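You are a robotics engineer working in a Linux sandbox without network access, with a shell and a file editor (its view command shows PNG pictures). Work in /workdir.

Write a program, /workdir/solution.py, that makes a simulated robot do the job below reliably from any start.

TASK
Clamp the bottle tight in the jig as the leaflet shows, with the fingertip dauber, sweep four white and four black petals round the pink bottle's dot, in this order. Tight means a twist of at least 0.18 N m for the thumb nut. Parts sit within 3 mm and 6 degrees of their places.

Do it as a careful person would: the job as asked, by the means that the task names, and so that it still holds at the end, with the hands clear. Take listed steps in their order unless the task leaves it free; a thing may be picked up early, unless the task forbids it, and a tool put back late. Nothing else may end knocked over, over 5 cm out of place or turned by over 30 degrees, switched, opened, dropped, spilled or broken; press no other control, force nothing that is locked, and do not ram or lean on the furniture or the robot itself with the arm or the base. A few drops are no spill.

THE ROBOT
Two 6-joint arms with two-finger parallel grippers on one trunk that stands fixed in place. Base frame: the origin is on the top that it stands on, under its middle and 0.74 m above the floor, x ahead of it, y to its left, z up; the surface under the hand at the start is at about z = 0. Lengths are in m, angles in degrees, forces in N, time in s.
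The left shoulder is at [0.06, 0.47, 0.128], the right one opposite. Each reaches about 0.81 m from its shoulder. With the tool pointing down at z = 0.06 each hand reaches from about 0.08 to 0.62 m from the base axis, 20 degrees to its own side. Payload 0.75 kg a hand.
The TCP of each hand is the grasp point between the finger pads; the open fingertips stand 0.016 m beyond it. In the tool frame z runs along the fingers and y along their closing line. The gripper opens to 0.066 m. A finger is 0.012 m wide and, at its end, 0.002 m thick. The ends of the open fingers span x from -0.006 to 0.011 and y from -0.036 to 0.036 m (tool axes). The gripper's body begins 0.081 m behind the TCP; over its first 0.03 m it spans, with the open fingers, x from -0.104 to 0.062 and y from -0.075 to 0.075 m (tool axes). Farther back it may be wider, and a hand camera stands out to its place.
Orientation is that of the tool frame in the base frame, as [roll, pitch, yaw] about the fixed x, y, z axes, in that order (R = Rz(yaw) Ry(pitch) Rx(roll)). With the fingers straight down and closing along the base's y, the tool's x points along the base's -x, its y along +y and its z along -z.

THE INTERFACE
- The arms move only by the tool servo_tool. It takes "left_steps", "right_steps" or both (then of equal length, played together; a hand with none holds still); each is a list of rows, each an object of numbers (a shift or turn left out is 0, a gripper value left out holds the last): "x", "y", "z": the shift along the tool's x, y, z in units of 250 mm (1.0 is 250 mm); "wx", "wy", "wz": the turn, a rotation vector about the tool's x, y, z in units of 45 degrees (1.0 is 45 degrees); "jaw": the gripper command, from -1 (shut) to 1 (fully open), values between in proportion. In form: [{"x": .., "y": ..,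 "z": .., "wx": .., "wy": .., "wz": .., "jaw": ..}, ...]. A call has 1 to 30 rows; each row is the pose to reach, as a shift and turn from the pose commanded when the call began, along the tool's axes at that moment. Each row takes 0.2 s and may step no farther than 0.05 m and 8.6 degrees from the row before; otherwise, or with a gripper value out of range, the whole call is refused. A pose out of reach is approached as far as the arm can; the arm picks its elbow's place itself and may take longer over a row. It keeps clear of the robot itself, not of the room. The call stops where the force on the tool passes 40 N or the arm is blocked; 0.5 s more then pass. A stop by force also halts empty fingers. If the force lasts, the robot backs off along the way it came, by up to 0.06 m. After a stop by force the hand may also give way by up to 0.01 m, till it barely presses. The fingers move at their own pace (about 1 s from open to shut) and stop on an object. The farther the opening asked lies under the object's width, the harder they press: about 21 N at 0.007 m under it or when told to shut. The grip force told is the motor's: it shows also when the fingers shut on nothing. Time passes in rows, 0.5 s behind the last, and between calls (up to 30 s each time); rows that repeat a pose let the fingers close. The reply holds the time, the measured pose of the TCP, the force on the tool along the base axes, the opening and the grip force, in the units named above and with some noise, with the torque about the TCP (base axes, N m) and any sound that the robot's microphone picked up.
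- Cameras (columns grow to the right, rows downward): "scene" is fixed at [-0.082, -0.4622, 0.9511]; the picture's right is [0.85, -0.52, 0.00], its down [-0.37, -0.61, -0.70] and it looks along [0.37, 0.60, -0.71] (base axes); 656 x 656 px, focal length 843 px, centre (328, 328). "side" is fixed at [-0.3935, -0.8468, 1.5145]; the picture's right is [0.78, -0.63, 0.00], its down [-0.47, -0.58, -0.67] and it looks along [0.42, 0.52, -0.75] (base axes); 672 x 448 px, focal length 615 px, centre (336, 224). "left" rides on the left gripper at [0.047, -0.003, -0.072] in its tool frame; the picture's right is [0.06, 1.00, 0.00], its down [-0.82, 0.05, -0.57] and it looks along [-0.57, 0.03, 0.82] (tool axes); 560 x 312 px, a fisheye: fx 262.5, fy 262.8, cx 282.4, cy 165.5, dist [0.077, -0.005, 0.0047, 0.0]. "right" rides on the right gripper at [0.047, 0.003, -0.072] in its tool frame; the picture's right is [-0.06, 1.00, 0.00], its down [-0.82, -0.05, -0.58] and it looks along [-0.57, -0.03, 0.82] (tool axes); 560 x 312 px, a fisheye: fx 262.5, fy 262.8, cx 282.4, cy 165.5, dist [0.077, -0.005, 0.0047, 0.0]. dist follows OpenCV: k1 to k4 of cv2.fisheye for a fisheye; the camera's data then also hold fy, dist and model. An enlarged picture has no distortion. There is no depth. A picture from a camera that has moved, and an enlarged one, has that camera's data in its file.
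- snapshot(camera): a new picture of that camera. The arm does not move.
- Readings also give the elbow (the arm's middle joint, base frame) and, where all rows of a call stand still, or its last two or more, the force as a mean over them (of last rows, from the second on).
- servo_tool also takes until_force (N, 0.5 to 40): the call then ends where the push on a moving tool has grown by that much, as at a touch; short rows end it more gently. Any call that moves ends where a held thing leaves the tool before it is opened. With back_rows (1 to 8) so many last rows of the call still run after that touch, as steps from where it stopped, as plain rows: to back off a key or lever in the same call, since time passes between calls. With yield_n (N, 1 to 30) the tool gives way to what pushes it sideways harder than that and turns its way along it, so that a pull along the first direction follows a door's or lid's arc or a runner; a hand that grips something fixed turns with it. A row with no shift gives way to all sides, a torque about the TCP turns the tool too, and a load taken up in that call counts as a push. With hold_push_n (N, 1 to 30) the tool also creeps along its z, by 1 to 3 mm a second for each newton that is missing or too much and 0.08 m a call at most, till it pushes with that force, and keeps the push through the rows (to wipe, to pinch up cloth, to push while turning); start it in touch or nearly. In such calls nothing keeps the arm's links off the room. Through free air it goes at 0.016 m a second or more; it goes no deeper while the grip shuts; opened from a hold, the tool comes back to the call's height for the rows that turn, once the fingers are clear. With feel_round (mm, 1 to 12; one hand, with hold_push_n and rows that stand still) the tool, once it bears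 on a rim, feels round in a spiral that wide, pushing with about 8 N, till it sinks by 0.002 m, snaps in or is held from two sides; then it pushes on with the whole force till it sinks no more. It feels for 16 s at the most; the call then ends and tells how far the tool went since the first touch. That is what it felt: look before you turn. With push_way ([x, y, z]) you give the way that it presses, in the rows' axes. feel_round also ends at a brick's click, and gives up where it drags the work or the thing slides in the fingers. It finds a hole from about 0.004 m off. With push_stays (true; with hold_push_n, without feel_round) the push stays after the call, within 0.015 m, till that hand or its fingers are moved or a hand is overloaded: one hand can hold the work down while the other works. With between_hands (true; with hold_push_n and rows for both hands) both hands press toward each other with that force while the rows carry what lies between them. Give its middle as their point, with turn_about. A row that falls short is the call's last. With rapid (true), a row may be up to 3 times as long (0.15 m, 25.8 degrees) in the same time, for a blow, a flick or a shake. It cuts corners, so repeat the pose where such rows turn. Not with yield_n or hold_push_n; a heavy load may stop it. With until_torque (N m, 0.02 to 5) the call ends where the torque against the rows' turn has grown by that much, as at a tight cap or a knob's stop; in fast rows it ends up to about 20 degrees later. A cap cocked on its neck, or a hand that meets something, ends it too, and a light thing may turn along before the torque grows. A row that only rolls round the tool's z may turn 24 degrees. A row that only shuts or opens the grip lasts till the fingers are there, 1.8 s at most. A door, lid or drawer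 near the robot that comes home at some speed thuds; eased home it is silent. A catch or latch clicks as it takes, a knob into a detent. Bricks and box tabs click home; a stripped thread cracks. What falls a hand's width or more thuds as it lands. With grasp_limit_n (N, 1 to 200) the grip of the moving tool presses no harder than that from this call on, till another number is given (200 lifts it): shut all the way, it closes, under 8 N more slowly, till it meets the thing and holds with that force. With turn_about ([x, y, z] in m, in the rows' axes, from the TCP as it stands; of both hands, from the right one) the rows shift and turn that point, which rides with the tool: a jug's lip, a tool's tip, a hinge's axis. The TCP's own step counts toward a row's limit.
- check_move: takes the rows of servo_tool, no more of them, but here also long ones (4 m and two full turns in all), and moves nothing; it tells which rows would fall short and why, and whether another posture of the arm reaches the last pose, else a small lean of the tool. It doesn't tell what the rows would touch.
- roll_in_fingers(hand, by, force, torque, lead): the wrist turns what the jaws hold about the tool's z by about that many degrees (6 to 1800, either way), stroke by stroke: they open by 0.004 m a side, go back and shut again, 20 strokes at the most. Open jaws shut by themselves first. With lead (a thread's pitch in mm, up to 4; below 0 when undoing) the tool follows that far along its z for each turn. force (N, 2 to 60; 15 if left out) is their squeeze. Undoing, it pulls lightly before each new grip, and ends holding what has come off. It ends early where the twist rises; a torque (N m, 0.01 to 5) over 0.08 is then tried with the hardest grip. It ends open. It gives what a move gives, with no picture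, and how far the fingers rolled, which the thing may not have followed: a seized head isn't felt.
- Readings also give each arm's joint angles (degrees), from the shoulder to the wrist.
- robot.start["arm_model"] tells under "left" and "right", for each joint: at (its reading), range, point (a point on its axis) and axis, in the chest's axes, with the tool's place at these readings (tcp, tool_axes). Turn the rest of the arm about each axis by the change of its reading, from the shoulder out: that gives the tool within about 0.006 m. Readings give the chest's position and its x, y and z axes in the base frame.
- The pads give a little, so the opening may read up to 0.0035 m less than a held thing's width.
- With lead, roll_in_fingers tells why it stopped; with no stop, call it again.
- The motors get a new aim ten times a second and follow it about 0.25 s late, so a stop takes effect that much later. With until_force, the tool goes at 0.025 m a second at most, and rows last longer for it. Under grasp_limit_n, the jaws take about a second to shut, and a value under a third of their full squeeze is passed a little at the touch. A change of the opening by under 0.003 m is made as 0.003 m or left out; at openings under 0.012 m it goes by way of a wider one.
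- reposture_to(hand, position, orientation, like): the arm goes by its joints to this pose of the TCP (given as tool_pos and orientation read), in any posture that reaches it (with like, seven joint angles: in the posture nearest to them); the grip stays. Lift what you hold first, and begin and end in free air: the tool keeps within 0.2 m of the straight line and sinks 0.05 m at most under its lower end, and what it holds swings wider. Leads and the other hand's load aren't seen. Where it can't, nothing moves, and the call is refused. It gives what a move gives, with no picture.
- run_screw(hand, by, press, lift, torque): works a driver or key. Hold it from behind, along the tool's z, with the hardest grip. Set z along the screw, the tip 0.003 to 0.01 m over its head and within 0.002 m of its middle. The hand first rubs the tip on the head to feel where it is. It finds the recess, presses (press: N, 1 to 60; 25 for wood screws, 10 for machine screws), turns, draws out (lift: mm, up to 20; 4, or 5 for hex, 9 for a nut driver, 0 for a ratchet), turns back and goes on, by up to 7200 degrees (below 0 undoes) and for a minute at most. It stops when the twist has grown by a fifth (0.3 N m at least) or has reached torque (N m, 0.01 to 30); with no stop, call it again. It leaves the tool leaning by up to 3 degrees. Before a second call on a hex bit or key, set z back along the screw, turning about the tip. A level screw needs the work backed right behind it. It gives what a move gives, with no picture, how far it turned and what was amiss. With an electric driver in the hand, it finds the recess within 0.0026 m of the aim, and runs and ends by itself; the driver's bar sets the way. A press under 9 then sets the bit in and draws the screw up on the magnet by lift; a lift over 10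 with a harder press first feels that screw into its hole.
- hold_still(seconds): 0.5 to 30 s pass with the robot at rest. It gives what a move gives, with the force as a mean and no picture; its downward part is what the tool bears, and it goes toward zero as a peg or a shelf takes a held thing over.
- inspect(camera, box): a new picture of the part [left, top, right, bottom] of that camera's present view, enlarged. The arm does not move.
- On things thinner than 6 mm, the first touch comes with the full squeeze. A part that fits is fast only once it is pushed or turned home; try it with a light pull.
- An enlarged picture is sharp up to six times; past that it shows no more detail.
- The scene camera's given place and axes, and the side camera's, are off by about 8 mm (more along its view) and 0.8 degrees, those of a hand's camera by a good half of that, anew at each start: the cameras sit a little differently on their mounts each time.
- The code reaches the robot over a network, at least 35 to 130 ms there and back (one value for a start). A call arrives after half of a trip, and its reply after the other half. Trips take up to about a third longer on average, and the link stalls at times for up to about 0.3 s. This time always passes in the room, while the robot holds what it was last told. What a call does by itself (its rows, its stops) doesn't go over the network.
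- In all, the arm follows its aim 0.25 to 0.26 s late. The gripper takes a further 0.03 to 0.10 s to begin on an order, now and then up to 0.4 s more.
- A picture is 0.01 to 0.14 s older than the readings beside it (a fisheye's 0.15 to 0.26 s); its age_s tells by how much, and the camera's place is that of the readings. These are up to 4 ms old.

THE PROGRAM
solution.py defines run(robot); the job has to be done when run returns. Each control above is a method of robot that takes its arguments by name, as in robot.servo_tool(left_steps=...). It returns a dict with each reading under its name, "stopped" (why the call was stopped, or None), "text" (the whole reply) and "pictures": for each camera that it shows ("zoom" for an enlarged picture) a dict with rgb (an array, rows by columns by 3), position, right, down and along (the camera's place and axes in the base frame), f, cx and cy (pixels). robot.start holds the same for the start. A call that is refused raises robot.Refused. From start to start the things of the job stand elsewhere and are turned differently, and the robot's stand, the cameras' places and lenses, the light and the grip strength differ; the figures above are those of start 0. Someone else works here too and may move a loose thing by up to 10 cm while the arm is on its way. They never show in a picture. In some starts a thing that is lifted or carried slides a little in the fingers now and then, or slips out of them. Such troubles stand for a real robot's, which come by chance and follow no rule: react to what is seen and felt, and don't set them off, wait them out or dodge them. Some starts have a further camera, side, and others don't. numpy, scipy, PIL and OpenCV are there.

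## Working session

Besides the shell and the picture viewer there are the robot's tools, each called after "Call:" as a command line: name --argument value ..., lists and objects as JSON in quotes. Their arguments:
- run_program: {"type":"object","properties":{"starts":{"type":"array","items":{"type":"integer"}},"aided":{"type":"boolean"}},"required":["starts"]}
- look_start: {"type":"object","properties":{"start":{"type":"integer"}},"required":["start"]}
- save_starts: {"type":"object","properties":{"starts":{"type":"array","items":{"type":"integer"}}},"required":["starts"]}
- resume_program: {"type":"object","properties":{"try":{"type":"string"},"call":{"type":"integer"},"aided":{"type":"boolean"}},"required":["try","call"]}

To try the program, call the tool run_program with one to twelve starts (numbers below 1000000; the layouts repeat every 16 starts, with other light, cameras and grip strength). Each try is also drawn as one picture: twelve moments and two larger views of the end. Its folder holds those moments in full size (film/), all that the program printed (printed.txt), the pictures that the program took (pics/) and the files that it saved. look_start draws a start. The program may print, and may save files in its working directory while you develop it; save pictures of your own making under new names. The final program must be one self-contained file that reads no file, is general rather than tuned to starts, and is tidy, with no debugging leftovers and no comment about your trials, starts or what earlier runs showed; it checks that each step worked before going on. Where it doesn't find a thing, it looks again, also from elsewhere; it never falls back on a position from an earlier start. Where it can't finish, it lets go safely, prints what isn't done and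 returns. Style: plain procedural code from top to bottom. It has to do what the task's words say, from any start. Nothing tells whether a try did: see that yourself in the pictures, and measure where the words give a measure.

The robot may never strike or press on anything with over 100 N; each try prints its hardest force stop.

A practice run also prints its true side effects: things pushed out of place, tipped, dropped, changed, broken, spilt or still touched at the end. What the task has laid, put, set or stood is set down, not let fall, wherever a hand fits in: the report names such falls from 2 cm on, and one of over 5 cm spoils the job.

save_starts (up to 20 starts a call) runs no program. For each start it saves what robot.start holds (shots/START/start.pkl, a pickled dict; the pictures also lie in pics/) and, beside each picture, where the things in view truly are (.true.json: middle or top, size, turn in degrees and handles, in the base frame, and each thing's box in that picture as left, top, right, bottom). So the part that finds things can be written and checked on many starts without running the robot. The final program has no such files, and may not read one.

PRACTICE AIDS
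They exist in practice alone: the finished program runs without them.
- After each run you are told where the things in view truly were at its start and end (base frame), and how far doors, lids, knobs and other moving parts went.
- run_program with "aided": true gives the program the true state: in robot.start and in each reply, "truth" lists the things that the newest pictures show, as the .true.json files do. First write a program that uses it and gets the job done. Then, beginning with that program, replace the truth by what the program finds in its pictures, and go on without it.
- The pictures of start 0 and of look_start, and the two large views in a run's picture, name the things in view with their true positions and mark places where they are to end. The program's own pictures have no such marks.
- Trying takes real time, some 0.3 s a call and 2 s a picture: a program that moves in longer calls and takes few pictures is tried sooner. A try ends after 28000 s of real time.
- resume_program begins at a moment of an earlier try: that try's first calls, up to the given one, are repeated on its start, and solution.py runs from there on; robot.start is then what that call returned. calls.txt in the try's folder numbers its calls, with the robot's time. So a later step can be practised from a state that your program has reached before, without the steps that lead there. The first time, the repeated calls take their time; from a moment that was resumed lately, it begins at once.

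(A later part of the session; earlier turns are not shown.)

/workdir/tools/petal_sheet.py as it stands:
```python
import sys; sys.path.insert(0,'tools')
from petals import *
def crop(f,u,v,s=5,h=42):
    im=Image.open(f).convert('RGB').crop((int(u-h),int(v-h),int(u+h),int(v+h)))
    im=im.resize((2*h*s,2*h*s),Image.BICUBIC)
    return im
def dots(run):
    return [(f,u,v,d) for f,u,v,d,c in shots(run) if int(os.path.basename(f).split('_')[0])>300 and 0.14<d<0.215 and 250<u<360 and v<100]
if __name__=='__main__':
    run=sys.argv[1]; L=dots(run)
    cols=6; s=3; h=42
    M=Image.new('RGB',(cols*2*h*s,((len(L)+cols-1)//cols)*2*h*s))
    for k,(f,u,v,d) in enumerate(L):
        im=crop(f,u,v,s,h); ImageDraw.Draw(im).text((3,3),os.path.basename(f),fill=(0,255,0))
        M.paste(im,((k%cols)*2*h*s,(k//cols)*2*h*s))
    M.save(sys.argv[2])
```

Call:
run_program --starts '[1416,1433,1450,1467,1484,1501,1518,1535,1552,1569,1586,1605]'

```text
start 1416: the program ran to its end; ended at 664 s after 298 calls; force stops 0; side effects: none; picture: runs/086_start1416/film.png
truly, at the start (base frame, m): bottle saddle middle [0.156, 0.187, 0.023], turned -94.0 degrees; end stop middle [0.43, 0.485, 0.043], turned -90.0 degrees; bottle saddle middle [0.477, 0.555, 0.023], turned -106.0 degrees; end stop middle [0.43, 0.385, 0.043], turned -90.0 degrees; neck rest middle [0.292, 0.385, 0.037], turned -86.0 degrees; clamp bar middle [0.29, 0.554, 0.007], turned -53.0 degrees; pink bottle middle [0.43, 0.1, 0.04], turned 0.0 degrees; thumb nut middle [0.078, 0.33, 0.009], turned -169.0 degrees; thumb nut middle [0.351, 0.058, 0.009], turned -117.0 degrees; fingertip dauber middle [0.432, -0.125, 0.05], turned -90.0 degrees; drying rack middle [0.28, -0.285, 0.014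], turned -90.0 degrees; resin palette middle [0.429, -0.293, 0.008], turned 75.0 degrees; jig leaflet middle [0.609, 0.132, 0.133], turned -89.0 degrees; drying rack leaflet middle [0.624, -0.335, 0.133], turned -90.0 degrees
truly, at the end (base frame, m): bottle saddle middle [0.275, 0.005, 0.029], turned -90.0 degrees; end stop middle [0.13, 0.19, 0.039], turned 108.0 degrees; bottle saddle middle [0.467, 0.56, 0.006], turned -107.0 degrees; end stop middle [0.43, 0.385, 0.043], turned -90.0 degrees; neck rest middle [0.292, 0.385, 0.037], turned -86.0 degrees; clamp bar middle [0.29, 0.554, 0.007], turned -53.0 degrees; pink bottle middle [0.43, 0.1, 0.04], turned 0.0 degrees; thumb nut middle [0.078, 0.33, 0.009], turned -169.0 degrees; thumb nut middle [0.351, 0.058, 0.009], turned -117.0 degrees; fingertip dauber middle [0.432, -0.125, 0.05], turned -90.0 degrees; drying rack middle [0.28, -0.285, 0.014], turned -90.0 degrees; resin palette middle [0.429, -0.293, 0.008], turned 75.0 degrees; jig leaflet middle [0.609, 0.132, 0.133], turned -89.0 degrees; drying rack leaflet middle [0.624, -0.335, 0.133], turned -90.0 degrees
Trouble: the left arm stopped in row 9 (left hand): the held thing left the tool
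Trouble: there is no room to take the saddle
Trouble: there is no room to take the saddle
Trouble: there is no room to take the saddle
Trouble: there is no room to take the saddle
Trouble: there is no room to take the saddle
Stopped: there is no room to take the saddle. Not done: saddles, end stops, neck rest, bottle, clamp bar, thumb nuts, white petals, black petals, dauber back in its block.

start 1433: the program ran to its end; ended at 1780 s after 1509 calls; force stops 0; side effects: none; picture: runs/086_start1433/film.png
truly, at the start (base frame, m): bottle saddle middle [0.424, 0.276, 0.023], turned 97.0 degrees; end stop middle [0.43, 0.485, 0.043], turned -90.0 degrees; bottle saddle middle [0.43, 0.335, 0.027], turned -90.0 degrees; end stop middle [0.43, 0.385, 0.043], turned -90.0 degrees; neck rest middle [0.331, 0.392, 0.037], turned 45.0 degrees; clamp bar middle [0.242, 0.548, 0.007], turned 87.0 degrees; pink bottle middle [0.43, 0.1, 0.04], turned 0.0 degrees; thumb nut middle [0.142, 0.25, 0.009], turned 7.0 degrees; thumb nut middle [0.314, 0.491, 0.009], turned 43.0 degrees; fingertip dauber middle [0.432, -0.125, 0.05], turned -90.0 degrees; drying rack middle [0.28, -0.285, 0.014], turned -90.0 degrees; resin palette middle [0.437, -0.267, 0.008], turned 56.0 degrees; drying rack leaflet middle [0.624, -0.335, 0.133], turned -90.0 degrees
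truly, at the end (base frame, m): bottle saddle middle [0.275, 0.005, 0.029], turned 90.0 degrees; end stop middle [0.275, -0.045, 0.045], turned -90.0 degrees; bottle saddle middle [0.275, 0.095, 0.029], turned -90.0 degrees; end stop middle [0.275, 0.264, 0.045], turned -90.0 degrees; neck rest middle [0.275, 0.199, 0.055], turned 90.0 degrees; clamp bar middle [0.275, 0.199, 0.099], turned 90.0 degrees; pink bottle middle [0.275, 0.111, 0.073], turned 0.0 degrees; thumb nut middle [0.311, 0.2, 0.115], turned -39.0 degrees; thumb nut middle [0.239, 0.2, 0.115], turned -73.0 degrees; fingertip dauber middle [0.432, -0.125, 0.05], turned -90.0 degrees; drying rack middle [0.28, -0.285, 0.014], turned -90.0 degrees; resin palette middle [0.44, -0.264, 0.008], turned 55.0 degrees; drying rack leaflet middle [0.624, -0.335, 0.133], turned -90.0 degrees
The bottle is clamped and the petals are painted.

start 1450: the program ran to its end; ended at 1675 s after 1325 calls; force stops 0; side effects: none; picture: runs/086_start1450/film.png
truly, at the start (base frame, m): bottle saddle middle [0.312, 0.414, 0.023], turned 21.0 degrees; end stop middle [0.43, 0.485, 0.043], turned -90.0 degrees; bottle saddle middle [0.146, 0.332, 0.023], turned -2.0 degrees; end stop middle [0.43, 0.385, 0.043], turned -90.0 degrees; neck rest middle [0.37, 0.556, 0.037], turned -18.0 degrees; clamp bar middle [0.455, 0.57, 0.007], turned -131.0 degrees; pink bottle middle [0.43, 0.1, 0.04], turned 0.0 degrees; thumb nut middle [0.243, 0.563, 0.009], turned 66.0 degrees; thumb nut middle [0.3, 0.337, 0.009], turned 48.0 degrees; fingertip dauber middle [0.432, -0.125, 0.05], turned -90.0 degrees; drying rack middle [0.28, -0.285, 0.014], turned -90.0 degrees; resin palette middle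 [0.433, -0.262, 0.008], turned 104.0 degrees; drying rack leaflet middle [0.624, -0.335, 0.133], turned -90.0 degrees
truly, at the end (base frame, m): bottle saddle middle [0.275, 0.005, 0.029], turned 90.0 degrees; end stop middle [0.275, -0.045, 0.045], turned -90.0 degrees; bottle saddle middle [0.275, 0.095, 0.029], turned -90.0 degrees; end stop middle [0.275, 0.264, 0.045], turned -90.0 degrees; neck rest middle [0.276, 0.199, 0.055], turned -90.0 degrees; clamp bar middle [0.275, 0.2, 0.099], turned -90.0 degrees; pink bottle middle [0.275, 0.111, 0.073], turned 0.0 degrees; thumb nut middle [0.311, 0.2, 0.115], turned 144.0 degrees; thumb nut middle [0.239, 0.2, 0.115], turned -32.0 degrees; fingertip dauber middle [0.431, -0.127, 0.05], turned -91.0 degrees; drying rack middle [0.28, -0.285, 0.014], turned -90.0 degrees; resin palette middle [0.437, -0.259, 0.008], turned 104.0 degrees; drying rack leaflet middle [0.624, -0.335, 0.133], turned -90.0 degrees
The bottle is clamped and the petals are painted.

start 1467: the program ran to its end; ended at 1865 s after 1486 calls; force stops 0; side effects: none; picture: runs/086_start1467/film.png
truly, at the start (base frame, m): bottle saddle middle [0.509, 0.554, 0.023], turned -126.0 degrees; end stop middle [0.43, 0.485, 0.043], turned -90.0 degrees; bottle saddle middle [0.276, 0.453, 0.023], turned 148.0 degrees; end stop middle [0.43, 0.385, 0.043], turned -90.0 degrees; neck rest middle [0.33, 0.314, 0.037], turned 25.0 degrees; clamp bar middle [0.08, 0.225, 0.007], turned -15.0 degrees; pink bottle middle [0.43, 0.1, 0.04], turned 0.0 degrees; thumb nut middle [0.418, 0.275, 0.009], turned 76.0 degrees; thumb nut middle [0.212, 0.525, 0.009], turned 169.0 degrees; fingertip dauber middle [0.432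, -0.125, 0.05], turned -90.0 degrees; drying rack middle [0.28, -0.285, 0.014], turned -90.0 degrees; resin palette middle [0.447, -0.266, 0.008], turned 112.0 degrees; drying rack leaflet middle [0.624, -0.335, 0.133], turned -90.0 degrees
truly, at the end (base frame, m): bottle saddle middle [0.275, 0.095, 0.029], turned 90.0 degrees; end stop middle [0.275, -0.045, 0.045], turned -90.0 degrees; bottle saddle middle [0.275, 0.005, 0.029], turned 90.0 degrees; end stop middle [0.275, 0.264, 0.045], turned -90.0 degrees; neck rest middle [0.275, 0.199, 0.055], turned 90.0 degrees; clamp bar middle [0.274, 0.2, 0.099], turned 90.0 degrees; pink bottle middle [0.275, 0.111, 0.073], turned 0.0 degrees; thumb nut middle [0.311, 0.2, 0.115], turned 53.0 degrees; thumb nut middle [0.239, 0.2, 0.115], turned 106.0 degrees; fingertip dauber middle [0.431, -0.124, 0.05], turned -92.0 degrees; drying rack middle [0.28, -0.285, 0.014], turned -90.0 degrees; resin palette middle [0.45, -0.263, 0.008], turned 111.0 degrees; drying rack leaflet middle [0.624, -0.335, 0.133], turned -90.0 degrees
Trouble: the left arm stopped in row 7 (left hand): the held thing left the tool
The bottle is clamped and the petals are painted.

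start 1484: the program ran to its end; ended at 1632 s after 1321 calls; force stops 0; side effects: none; picture: runs/086_start1484/film.png
truly, at the start (base frame, m): bottle saddle middle [0.423, 0.564, 0.023], turned -116.0 degrees; end stop middle [0.43, 0.485, 0.043], turned -90.0 degrees; bottle saddle middle [0.259, 0.381, 0.023], turned -17.0 degrees; end stop middle [0.43, 0.385, 0.043], turned -90.0 degrees; neck rest middle [0.351, 0.299, 0.037], turned -112.0 degrees; clamp bar middle [0.316, 0.535, 0.007], turned -94.0 degrees; pink bottle middle [0.43, 0.1, 0.04], turned 0.0 degrees; thumb nut middle [0.258, 0.476, 0.009], turned 143.0 degrees; thumb nut middle [0.354, 0.102, 0.009], turned -43.0 degrees; fingertip dauber middle [0.432, -0.125, 0.05], turned -90.0 degrees; drying rack middle [0.28, -0.285, 0.014], turned -90.0 degrees; resin palette middle [0.424, -0.28, 0.008], turned 89.0 degrees; drying rack leaflet middle [0.624, -0.335, 0.133], turned -90.0 degrees
truly, at the end (base frame, m): bottle saddle middle [0.275, 0.095, 0.029], turned -90.0 degrees; end stop middle [0.275, -0.045, 0.045], turned -90.0 degrees; bottle saddle middle [0.275, 0.005, 0.029], turned 90.0 degrees; end stop middle [0.275, 0.264, 0.045], turned -90.0 degrees; neck rest middle [0.276, 0.2, 0.055], turned -89.0 degrees; clamp bar middle [0.275, 0.2, 0.099], turned -90.0 degrees; pink bottle middle [0.275, 0.11, 0.073], turned 0.0 degrees; thumb nut middle [0.239, 0.2, 0.115], turned 67.0 degrees; thumb nut middle [0.311, 0.2, 0.115], turned 83.0 degrees; fingertip dauber middle [0.428, -0.126, 0.05], turned -90.0 degrees; drying rack middle [0.28, -0.285, 0.014], turned -90.0 degrees; resin palette middle [0.425, -0.278, 0.008], turned 91.0 degrees; drying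 rack leaflet middle [0.624, -0.335, 0.133], turned -90.0 degrees
The bottle is clamped and the petals are painted.

start 1501: the program ran to its end; ended at 1869 s after 1365 calls; force stops 0; side effects: none; picture: runs/086_start1501/film.png
truly, at the start (base frame, m): bottle saddle middle [0.11, 0.187, 0.023], turned 165.0 degrees; end stop middle [0.43, 0.485, 0.043], turned -90.0 degrees; bottle saddle middle [0.357, 0.26, 0.023], turned -4.0 degrees; end stop middle [0.43, 0.385, 0.043], turned -90.0 degrees; neck rest middle [0.228, 0.434, 0.037], turned -103.0 degrees; clamp bar middle [0.27, 0.537, 0.007], turned 31.0 degrees; pink bottle middle [0.43, 0.1, 0.04], turned 0.0 degrees; thumb nut middle [0.494, 0.538, 0.009], turned -174.0 degrees; thumb nut middle [0.453, 0.289, 0.009], turned 67.0 degrees; fingertip dauber middle [0.432, -0.125, 0.05], turned -90.0 degrees; drying rack middle [0.28, -0.285, 0.014], turned -90.0 degrees; resin palette middle [0.417, -0.27, 0.008], turned 94.0 degrees; drying rack leaflet middle [0.624, -0.335, 0.133], turned -90.0 degrees
truly, at the end (base frame, m): bottle saddle middle [0.275, 0.005, 0.029], turned -90.0 degrees; end stop middle [0.275, -0.045, 0.045], turned -90.0 degrees; bottle saddle middle [0.275, 0.095, 0.029], turned 90.0 degrees; end stop middle [0.275, 0.264, 0.045], turned -90.0 degrees; neck rest middle [0.275, 0.201, 0.055], turned -90.0 degrees; clamp bar middle [0.275, 0.2, 0.099], turned 90.0 degrees; pink bottle middle [0.275, 0.11, 0.073], turned 0.0 degrees; thumb nut middle [0.311, 0.2, 0.115], turned 94.0 degrees; thumb nut middle [0.239, 0.2, 0.115], turned 118.0 degrees; fingertip dauber middle [0.43, -0.127, 0.05], turned -92.0 degrees; drying rack middle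 [0.28, -0.285, 0.014], turned -90.0 degrees; resin palette middle [0.421, -0.266, 0.008], turned 94.0 degrees; drying rack leaflet middle [0.624, -0.335, 0.133], turned -90.0 degrees
Trouble: there is no room to take the thumb nut
The bottle is clamped and the petals are painted.

start 1518: the program ran to its end; ended at 1695 s after 1371 calls; force stops 0; side effects: none; picture: runs/086_start1518/film.png
truly, at the start (base frame, m): bottle saddle middle [0.374, 0.563, 0.023], turned 175.0 degrees; end stop middle [0.43, 0.485, 0.043], turned -90.0 degrees; bottle saddle middle [0.321, 0.336, 0.023], turned -122.0 degrees; end stop middle [0.43, 0.385, 0.043], turned -90.0 degrees; neck rest middle [0.329, 0.439, 0.037], turned -63.0 degrees; clamp bar middle [0.147, 0.301, 0.007], turned -86.0 degrees; pink bottle middle [0.43, 0.1, 0.04], turned 0.0 degrees; thumb nut middle [0.235, 0.531, 0.009], turned -94.0 degrees; thumb nut middle [0.426, 0.565, 0.009], turned -12.0 degrees; fingertip dauber middle [0.432, -0.125, 0.05], turned -90.0 degrees; drying rack middle [0.28, -0.285, 0.014], turned -90.0 degrees; resin palette middle [0.425, -0.259, 0.008], turned 97.0 degrees; jig leaflet middle [0.612, 0.106, 0.133], turned -90.0 degrees; drying rack leaflet middle [0.624, -0.335, 0.133], turned -90.0 degrees
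truly, at the end (base frame, m): bottle saddle middle [0.275, 0.095, 0.029], turned -90.0 degrees; end stop middle [0.275, -0.046, 0.045], turned -90.0 degrees; bottle saddle middle [0.275, 0.005, 0.029], turned -90.0 degrees; end stop middle [0.275, 0.264, 0.045], turned -90.0 degrees; neck rest middle [0.275, 0.2, 0.055], turned -90.0 degrees; clamp bar middle [0.275, 0.199, 0.099], turned -90.0 degrees; pink bottle middle [0.275, 0.111, 0.073], turned 0.0 degrees; thumb nut middle [0.239, 0.2, 0.115], turned -141.0 degrees; thumb nut middle [0.311, 0.2, 0.115], turned 18.0 degrees; fingertip dauber middle [0.43, -0.127, 0.05], turned -92.0 degrees; drying rack middle [0.28, -0.285, 0.014], turned -90.0 degrees; resin palette middle [0.429, -0.255, 0.008], turned 97.0 degrees; jig leaflet middle [0.612, 0.106, 0.133], turned -90.0 degrees; drying rack leaflet middle [0.624, -0.335, 0.133], turned -90.0 degrees
Trouble: the left arm stopped in row 6 (left hand): the held thing left the tool
The bottle is clamped and the petals are painted.

start 1535: the program ran to its end; ended at 1756 s after 1359 calls; force stops 0; side effects: none; picture: runs/086_start1535/film.png
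truly, at the start (base frame, m): bottle saddle middle [0.345, 0.256, 0.023], turned 168.0 degrees; end stop middle [0.43, 0.485, 0.043], turned -90.0 degrees; bottle saddle middle [0.457, 0.28, 0.023], turned 78.0 degrees; end stop middle [0.43, 0.385, 0.043], turned -90.0 degrees; neck rest middle [0.331, 0.415, 0.037], turned 21.0 degrees; clamp bar middle [0.282, 0.515, 0.007], turned -75.0 degrees; pink bottle middle [0.43, 0.1, 0.04], turned 0.0 degrees; thumb nut middle [0.142, 0.289, 0.009], turned 105.0 degrees; thumb nut middle [0.246, 0.407, 0.009], turned 159.0 degrees; fingertip dauber middle [0.432, -0.125, 0.05], turned -90.0 degrees; drying rack middle [0.28, -0.285, 0.014], turned -90.0 degrees; resin palette middle [0.451, -0.26, 0.008], turned 92.0 degrees; drying rack leaflet middle [0.624, -0.335, 0.133], turned -90.0 degrees
truly, at the end (base frame, m): bottle saddle middle [0.275, 0.095, 0.029], turned -90.0 degrees; end stop middle [0.275, -0.044, 0.045], turned -90.0 degrees; bottle saddle middle [0.275, 0.005, 0.029], turned 90.0 degrees; end stop middle [0.275, 0.265, 0.045], turned -90.0 degrees; neck rest middle [0.275, 0.201, 0.055], turned 90.0 degrees; clamp bar middle [0.274, 0.199, 0.099], turned 90.0 degrees; pink bottle middle [0.275, 0.11, 0.073], turned 0.0 degrees; thumb nut middle [0.311, 0.2, 0.115], turned 171.0 degrees; thumb nut middle [0.239, 0.2, 0.115], turned 105.0 degrees; fingertip dauber middle [0.431, -0.124, 0.05], turned -91.0 degrees; drying rack middle [0.28, -0.285, 0.014], turned -90.0 degrees; resin palette middle [0.455, -0.257, 0.008], turned 92.0 degrees; drying rack leaflet middle [0.624, -0.335, 0.133], turned -90.0 degrees
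Trouble: the left arm stopped in row 20 (left hand): the held thing left the tool
The bottle is clamped and the petals are painted.

start 1552: the program ran to its end; ended at 1772 s after 1418 calls; force stops 0; side effects: none; picture: runs/086_start1552/film.png
truly, at the start (base frame, m): bottle saddle middle [0.499, 0.213, 0.023], turned 6.0 degrees; end stop middle [0.43, 0.485, 0.043], turned -90.0 degrees; bottle saddle middle [0.304, 0.399, 0.023], turned 152.0 degrees; end stop middle [0.43, 0.385, 0.043], turned -90.0 degrees; neck rest middle [0.177, 0.31, 0.037], turned -140.0 degrees; clamp bar middle [0.203, 0.471, 0.007], turned 158.0 degrees; pink bottle middle [0.43, 0.1, 0.04], turned 0.0 degrees; thumb nut middle [0.361, 0.246, 0.009], turned -58.0 degrees; thumb nut middle [0.463, 0.581, 0.009], turned -14.0 degrees; fingertip dauber middle [0.432, -0.125, 0.05], turned -90.0 degrees; drying rack middle [0.28, -0.285, 0.014], turned -90.0 degrees; resin palette middle [0.445, -0.273, 0.008], turned 82.0 degrees; drying rack leaflet middle [0.624, -0.335, 0.133], turned -90.0 degrees
truly, at the end (base frame, m): bottle saddle middle [0.275, 0.095, 0.029], turned -90.0 degrees; end stop middle [0.275, -0.045, 0.045], turned -90.0 degrees; bottle saddle middle [0.275, 0.005, 0.029], turned 90.0 degrees; end stop middle [0.275, 0.264, 0.045], turned -90.0 degrees; neck rest middle [0.275, 0.201, 0.055], turned 90.0 degrees; clamp bar middle [0.275, 0.2, 0.099], turned 89.0 degrees; pink bottle middle [0.275, 0.11, 0.073], turned 0.0 degrees; thumb nut middle [0.239, 0.2, 0.115], turned -117.0 degrees; thumb nut middle [0.311, 0.2, 0.115], turned -29.0 degrees; fingertip dauber middle [0.428, -0.126, 0.05], turned -93.0 degrees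; drying rack middle [0.28, -0.285, 0.014], turned -90.0 degrees; resin palette middle [0.449, -0.27, 0.008], turned 82.0 degrees; drying rack leaflet middle [0.624, -0.335, 0.133], turned -90.0 degrees
The bottle is clamped and the petals are painted.

start 1569: the program ran to its end; ended at 1869 s after 1473 calls; force stops 0; side effects: none; picture: runs/086_start1569/film.png
truly, at the start (base frame, m): bottle saddle middle [0.369, 0.304, 0.023], turned 68.0 degrees; end stop middle [0.43, 0.485, 0.043], turned -90.0 degrees; bottle saddle middle [0.31, 0.461, 0.023], turned -38.0 degrees; end stop middle [0.43, 0.385, 0.043], turned -90.0 degrees; neck rest middle [0.462, 0.56, 0.037], turned -70.0 degrees; clamp bar middle [0.126, 0.354, 0.007], turned 116.0 degrees; pink bottle middle [0.43, 0.1, 0.04], turned 0.0 degrees; thumb nut middle [0.347, 0.161, 0.009], turned 160.0 degrees; thumb nut middle [0.326, 0.555, 0.009], turned -57.0 degrees; fingertip dauber middle [0.432, -0.125, 0.05], turned -90.0 degrees; drying rack middle [0.28, -0.285, 0.014], turned -90.0 degrees; resin palette middle [0.461, -0.279, 0.008], turned 85.0 degrees; drying rack leaflet middle [0.624, -0.335, 0.133], turned -90.0 degrees; jig leaflet middle [0.61, 0.12, 0.133], turned -93.0 degrees
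truly, at the end (base frame, m): bottle saddle middle [0.275, 0.005, 0.029], turned 90.0 degrees; end stop middle [0.275, -0.045, 0.045], turned -90.0 degrees; bottle saddle middle [0.275, 0.095, 0.029], turned -90.0 degrees; end stop middle [0.275, 0.264, 0.045], turned -90.0 degrees; neck rest middle [0.275, 0.2, 0.055], turned -90.0 degrees; clamp bar middle [0.275, 0.199, 0.099], turned -90.0 degrees; pink bottle middle [0.275, 0.111, 0.073], turned 0.0 degrees; thumb nut middle [0.311, 0.2, 0.115], turned -73.0 degrees; thumb nut middle [0.239, 0.2, 0.115], turned -43.0 degrees; fingertip dauber middle [0.431, -0.124, 0.05], turned -93.0 degrees; drying rack middle [0.28, -0.285, 0.014], turned -90.0 degrees; resin palette middle [0.465, -0.276, 0.008], turned 85.0 degrees; drying rack leaflet middle [0.624, -0.335, 0.133], turned -90.0 degrees; jig leaflet middle [0.61, 0.12, 0.133], turned -93.0 degrees
The bottle is clamped and the petals are painted.

start 1586: the program ran to its end; ended at 1741 s after 1433 calls; force stops 0; side effects: none; picture: runs/086_start1586/film.png
truly, at the start (base frame, m): bottle saddle middle [0.284, 0.468, 0.023], turned 129.0 degrees; end stop middle [0.43, 0.485, 0.043], turned -90.0 degrees; bottle saddle middle [0.357, 0.154, 0.023], turned 157.0 degrees; end stop middle [0.43, 0.385, 0.043], turned -90.0 degrees; neck rest middle [0.202, 0.376, 0.037], turned 78.0 degrees; clamp bar middle [0.388, 0.556, 0.007], turned -24.0 degrees; pink bottle middle [0.43, 0.1, 0.04], turned 0.0 degrees; thumb nut middle [0.339, 0.364, 0.009], turned 77.0 degrees; thumb nut middle [0.318, 0.53, 0.009], turned -18.0 degrees; fingertip dauber middle [0.432, -0.125, 0.05], turned -90.0 degrees; drying rack middle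 [0.28, -0.285, 0.014], turned -90.0 degrees; resin palette middle [0.442, -0.254, 0.008], turned 99.0 degrees; drying rack leaflet middle [0.624, -0.335, 0.133], turned -90.0 degrees
truly, at the end (base frame, m): bottle saddle middle [0.275, 0.005, 0.029], turned 90.0 degrees; end stop middle [0.275, -0.045, 0.045], turned -90.0 degrees; bottle saddle middle [0.275, 0.095, 0.029], turned 90.0 degrees; end stop middle [0.275, 0.264, 0.045], turned -90.0 degrees; neck rest middle [0.275, 0.199, 0.055], turned 90.0 degrees; clamp bar middle [0.276, 0.2, 0.099], turned 90.0 degrees; pink bottle middle [0.275, 0.111, 0.073], turned 0.0 degrees; thumb nut middle [0.239, 0.2, 0.115], turned 52.0 degrees; thumb nut middle [0.311, 0.2, 0.115], turned -72.0 degrees; fingertip dauber middle [0.431, -0.124, 0.05], turned -90.0 degrees; drying rack middle [0.28, -0.285, 0.014], turned -90.0 degrees; resin palette middle [0.442, -0.253, 0.008], turned 101.0 degrees; drying rack leaflet middle [0.624, -0.335, 0.133], turned -90.0 degrees
The bottle is clamped and the petals are painted.

start 1605: the program ran to its end; ended at 2293 s after 1836 calls; force stops 0; side effects: none; picture: runs/086_start1605/film.png
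truly, at the start (base frame, m): bottle saddle middle [0.105, 0.258, 0.023], turned 15.0 degrees; end stop middle [0.43, 0.485, 0.043], turned -90.0 degrees; bottle saddle middle [0.44, 0.57, 0.023], turned -126.0 degrees; end stop middle [0.43, 0.385, 0.043], turned -90.0 degrees; neck rest middle [0.283, 0.346, 0.037], turned 71.0 degrees; clamp bar middle [0.232, 0.46, 0.007], turned -83.0 degrees; pink bottle middle [0.43, 0.1, 0.04], turned 0.0 degrees; thumb nut middle [0.358, 0.274, 0.009], turned -19.0 degrees; thumb nut middle [0.234, 0.58, 0.009], turned -96.0 degrees; fingertip dauber middle [0.432, -0.125, 0.05], turned -90.0 degrees; drying rack middle [0.28, -0.285, 0.014], turned -90.0 degrees; jig leaflet middle [0.605, 0.114, 0.133], turned -92.0 degrees; drying rack leaflet middle [0.624, -0.335, 0.133], turned -90.0 degrees; resin palette middle [0.442, -0.235, 0.008], turned 77.0 degrees
truly, at the end (base frame, m): bottle saddle middle [0.275, 0.005, 0.029], turned 90.0 degrees; end stop middle [0.275, -0.045, 0.045], turned -90.0 degrees; bottle saddle middle [0.275, 0.095, 0.029], turned -90.0 degrees; end stop middle [0.275, 0.264, 0.045], turned -90.0 degrees; neck rest middle [0.275, 0.2, 0.055], turned 90.0 degrees; clamp bar middle [0.275, 0.2, 0.099], turned -90.0 degrees; pink bottle middle [0.275, 0.111, 0.073], turned 0.0 degrees; thumb nut middle [0.239, 0.2, 0.115], turned -128.0 degrees; thumb nut middle [0.311, 0.2, 0.115], turned -149.0 degrees; fingertip dauber middle [0.431, -0.124, 0.05], turned -91.0 degrees; drying rack middle [0.28, -0.285, 0.014], turned -90.0 degrees; jig leaflet middle [0.605, 0.114, 0.133], turned -92.0 degrees; drying rack leaflet middle [0.624, -0.335, 0.133], turned -90.0 degrees; resin palette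 middle [0.449, -0.229, 0.008], turned 77.0 degrees
Trouble: the end stop does not sit right
Trouble: the thumb nut is not where it was
Trouble: the hand does not get to the thumb nut
Trouble: the hand does not get to the thumb nut
Trouble: the hand does not get to the thumb nut
The bottle is clamped and the petals are painted.
```

```bash
cd /workdir; md5sum solution.py; python3 tools/petal_end.py /tmp/v/ends.png $(ls -d runs/086_start* | grep -v 1416); cat runs/086_start1416/calls.txt | tail -130 | cut -c1-130 | awk 'NR%3==0' | head -60; ls runs/086_start1416/pics | tail -70 | tr '\n' ' '
```

```text
a081d86a7acd408236bcbfbcd9f8e56d  solution.py
171 309.6 s snapshot
174 317.5 s servo_tool
177 319.5 s snapshot
180 324.3 s servo_tool
183 358.2 s servo_tool
186 361.6 s servo_tool
189 364.0 s servo_tool
192 367.6 s servo_tool
195 375.0 s servo_tool
198 382.8 s snapshot
201 384.9 s snapshot
204 389.0 s servo_tool
207 415.2 s hold_still
210 422.2 s servo_tool
213 424.3 s snapshot
216 428.2 s servo_tool
219 430.2 s snapshot
222 438.1 s servo_tool
225 440.2 s snapshot
228 445.0 s servo_tool
231 478.0 s servo_tool
234 485.9 s servo_tool
237 487.9 s snapshot
240 491.9 s servo_tool
243 496.9 s snapshot
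246 501.9 s servo_tool
249 503.8 s snapshot
252 538.5 s hold_still
255 545.8 s snapshot
258 549.7 s servo_tool
261 551.8 s snapshot
264 558.5 s servo_tool
267 561.7 s snapshot
270 565.4 s servo_tool
273 568.6 s snapshot
276 607.5 s servo_tool
279 609.5 s snapshot
282 613.4 s servo_tool
285 615.5 s snapshot
288 623.2 s servo_tool
291 625.3 s snapshot
294 628.8 s servo_tool
297 661.6 s servo_tool
254_left.json 254_left.png 257_left.json 257_left.png 259_left.json 259_left.png 261_left.json 261_left.png 263_left.json 263_left.png 268_left.json 268_left.png 270_left.json 270_left.png 272_left.json 272_left.png 274_left.json 274_left.png 276_left.json 276_left.png 278_left.json 278_left.png 280_left.json 280_left.png 283_left.json 283_left.png 285_left.json 285_left.png 287_left.json 287_left.png 292_left.json 292_left.png 294_left.json 294_left.png 296_left.json 296_left.png 298_left.json 298_left.png 300_left.json 300_left.png 302_left.json 302_left.png 304_left.json 304_left.png 306_left.json 306_left.png 308_left.json 308_left.png 311_left.json 311_left.png 316_left.json 316_left.png 318_left.json 318_left.png 320_left.json 320_left.png 322_left.json 322_left.png 324_left.json 324_left.png 326_left.json 326_left.png 328_left.json 328_left.png 330_left.json 330_left.png 332_left.json 332_left.png 334_left.json 334_left.png 
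```

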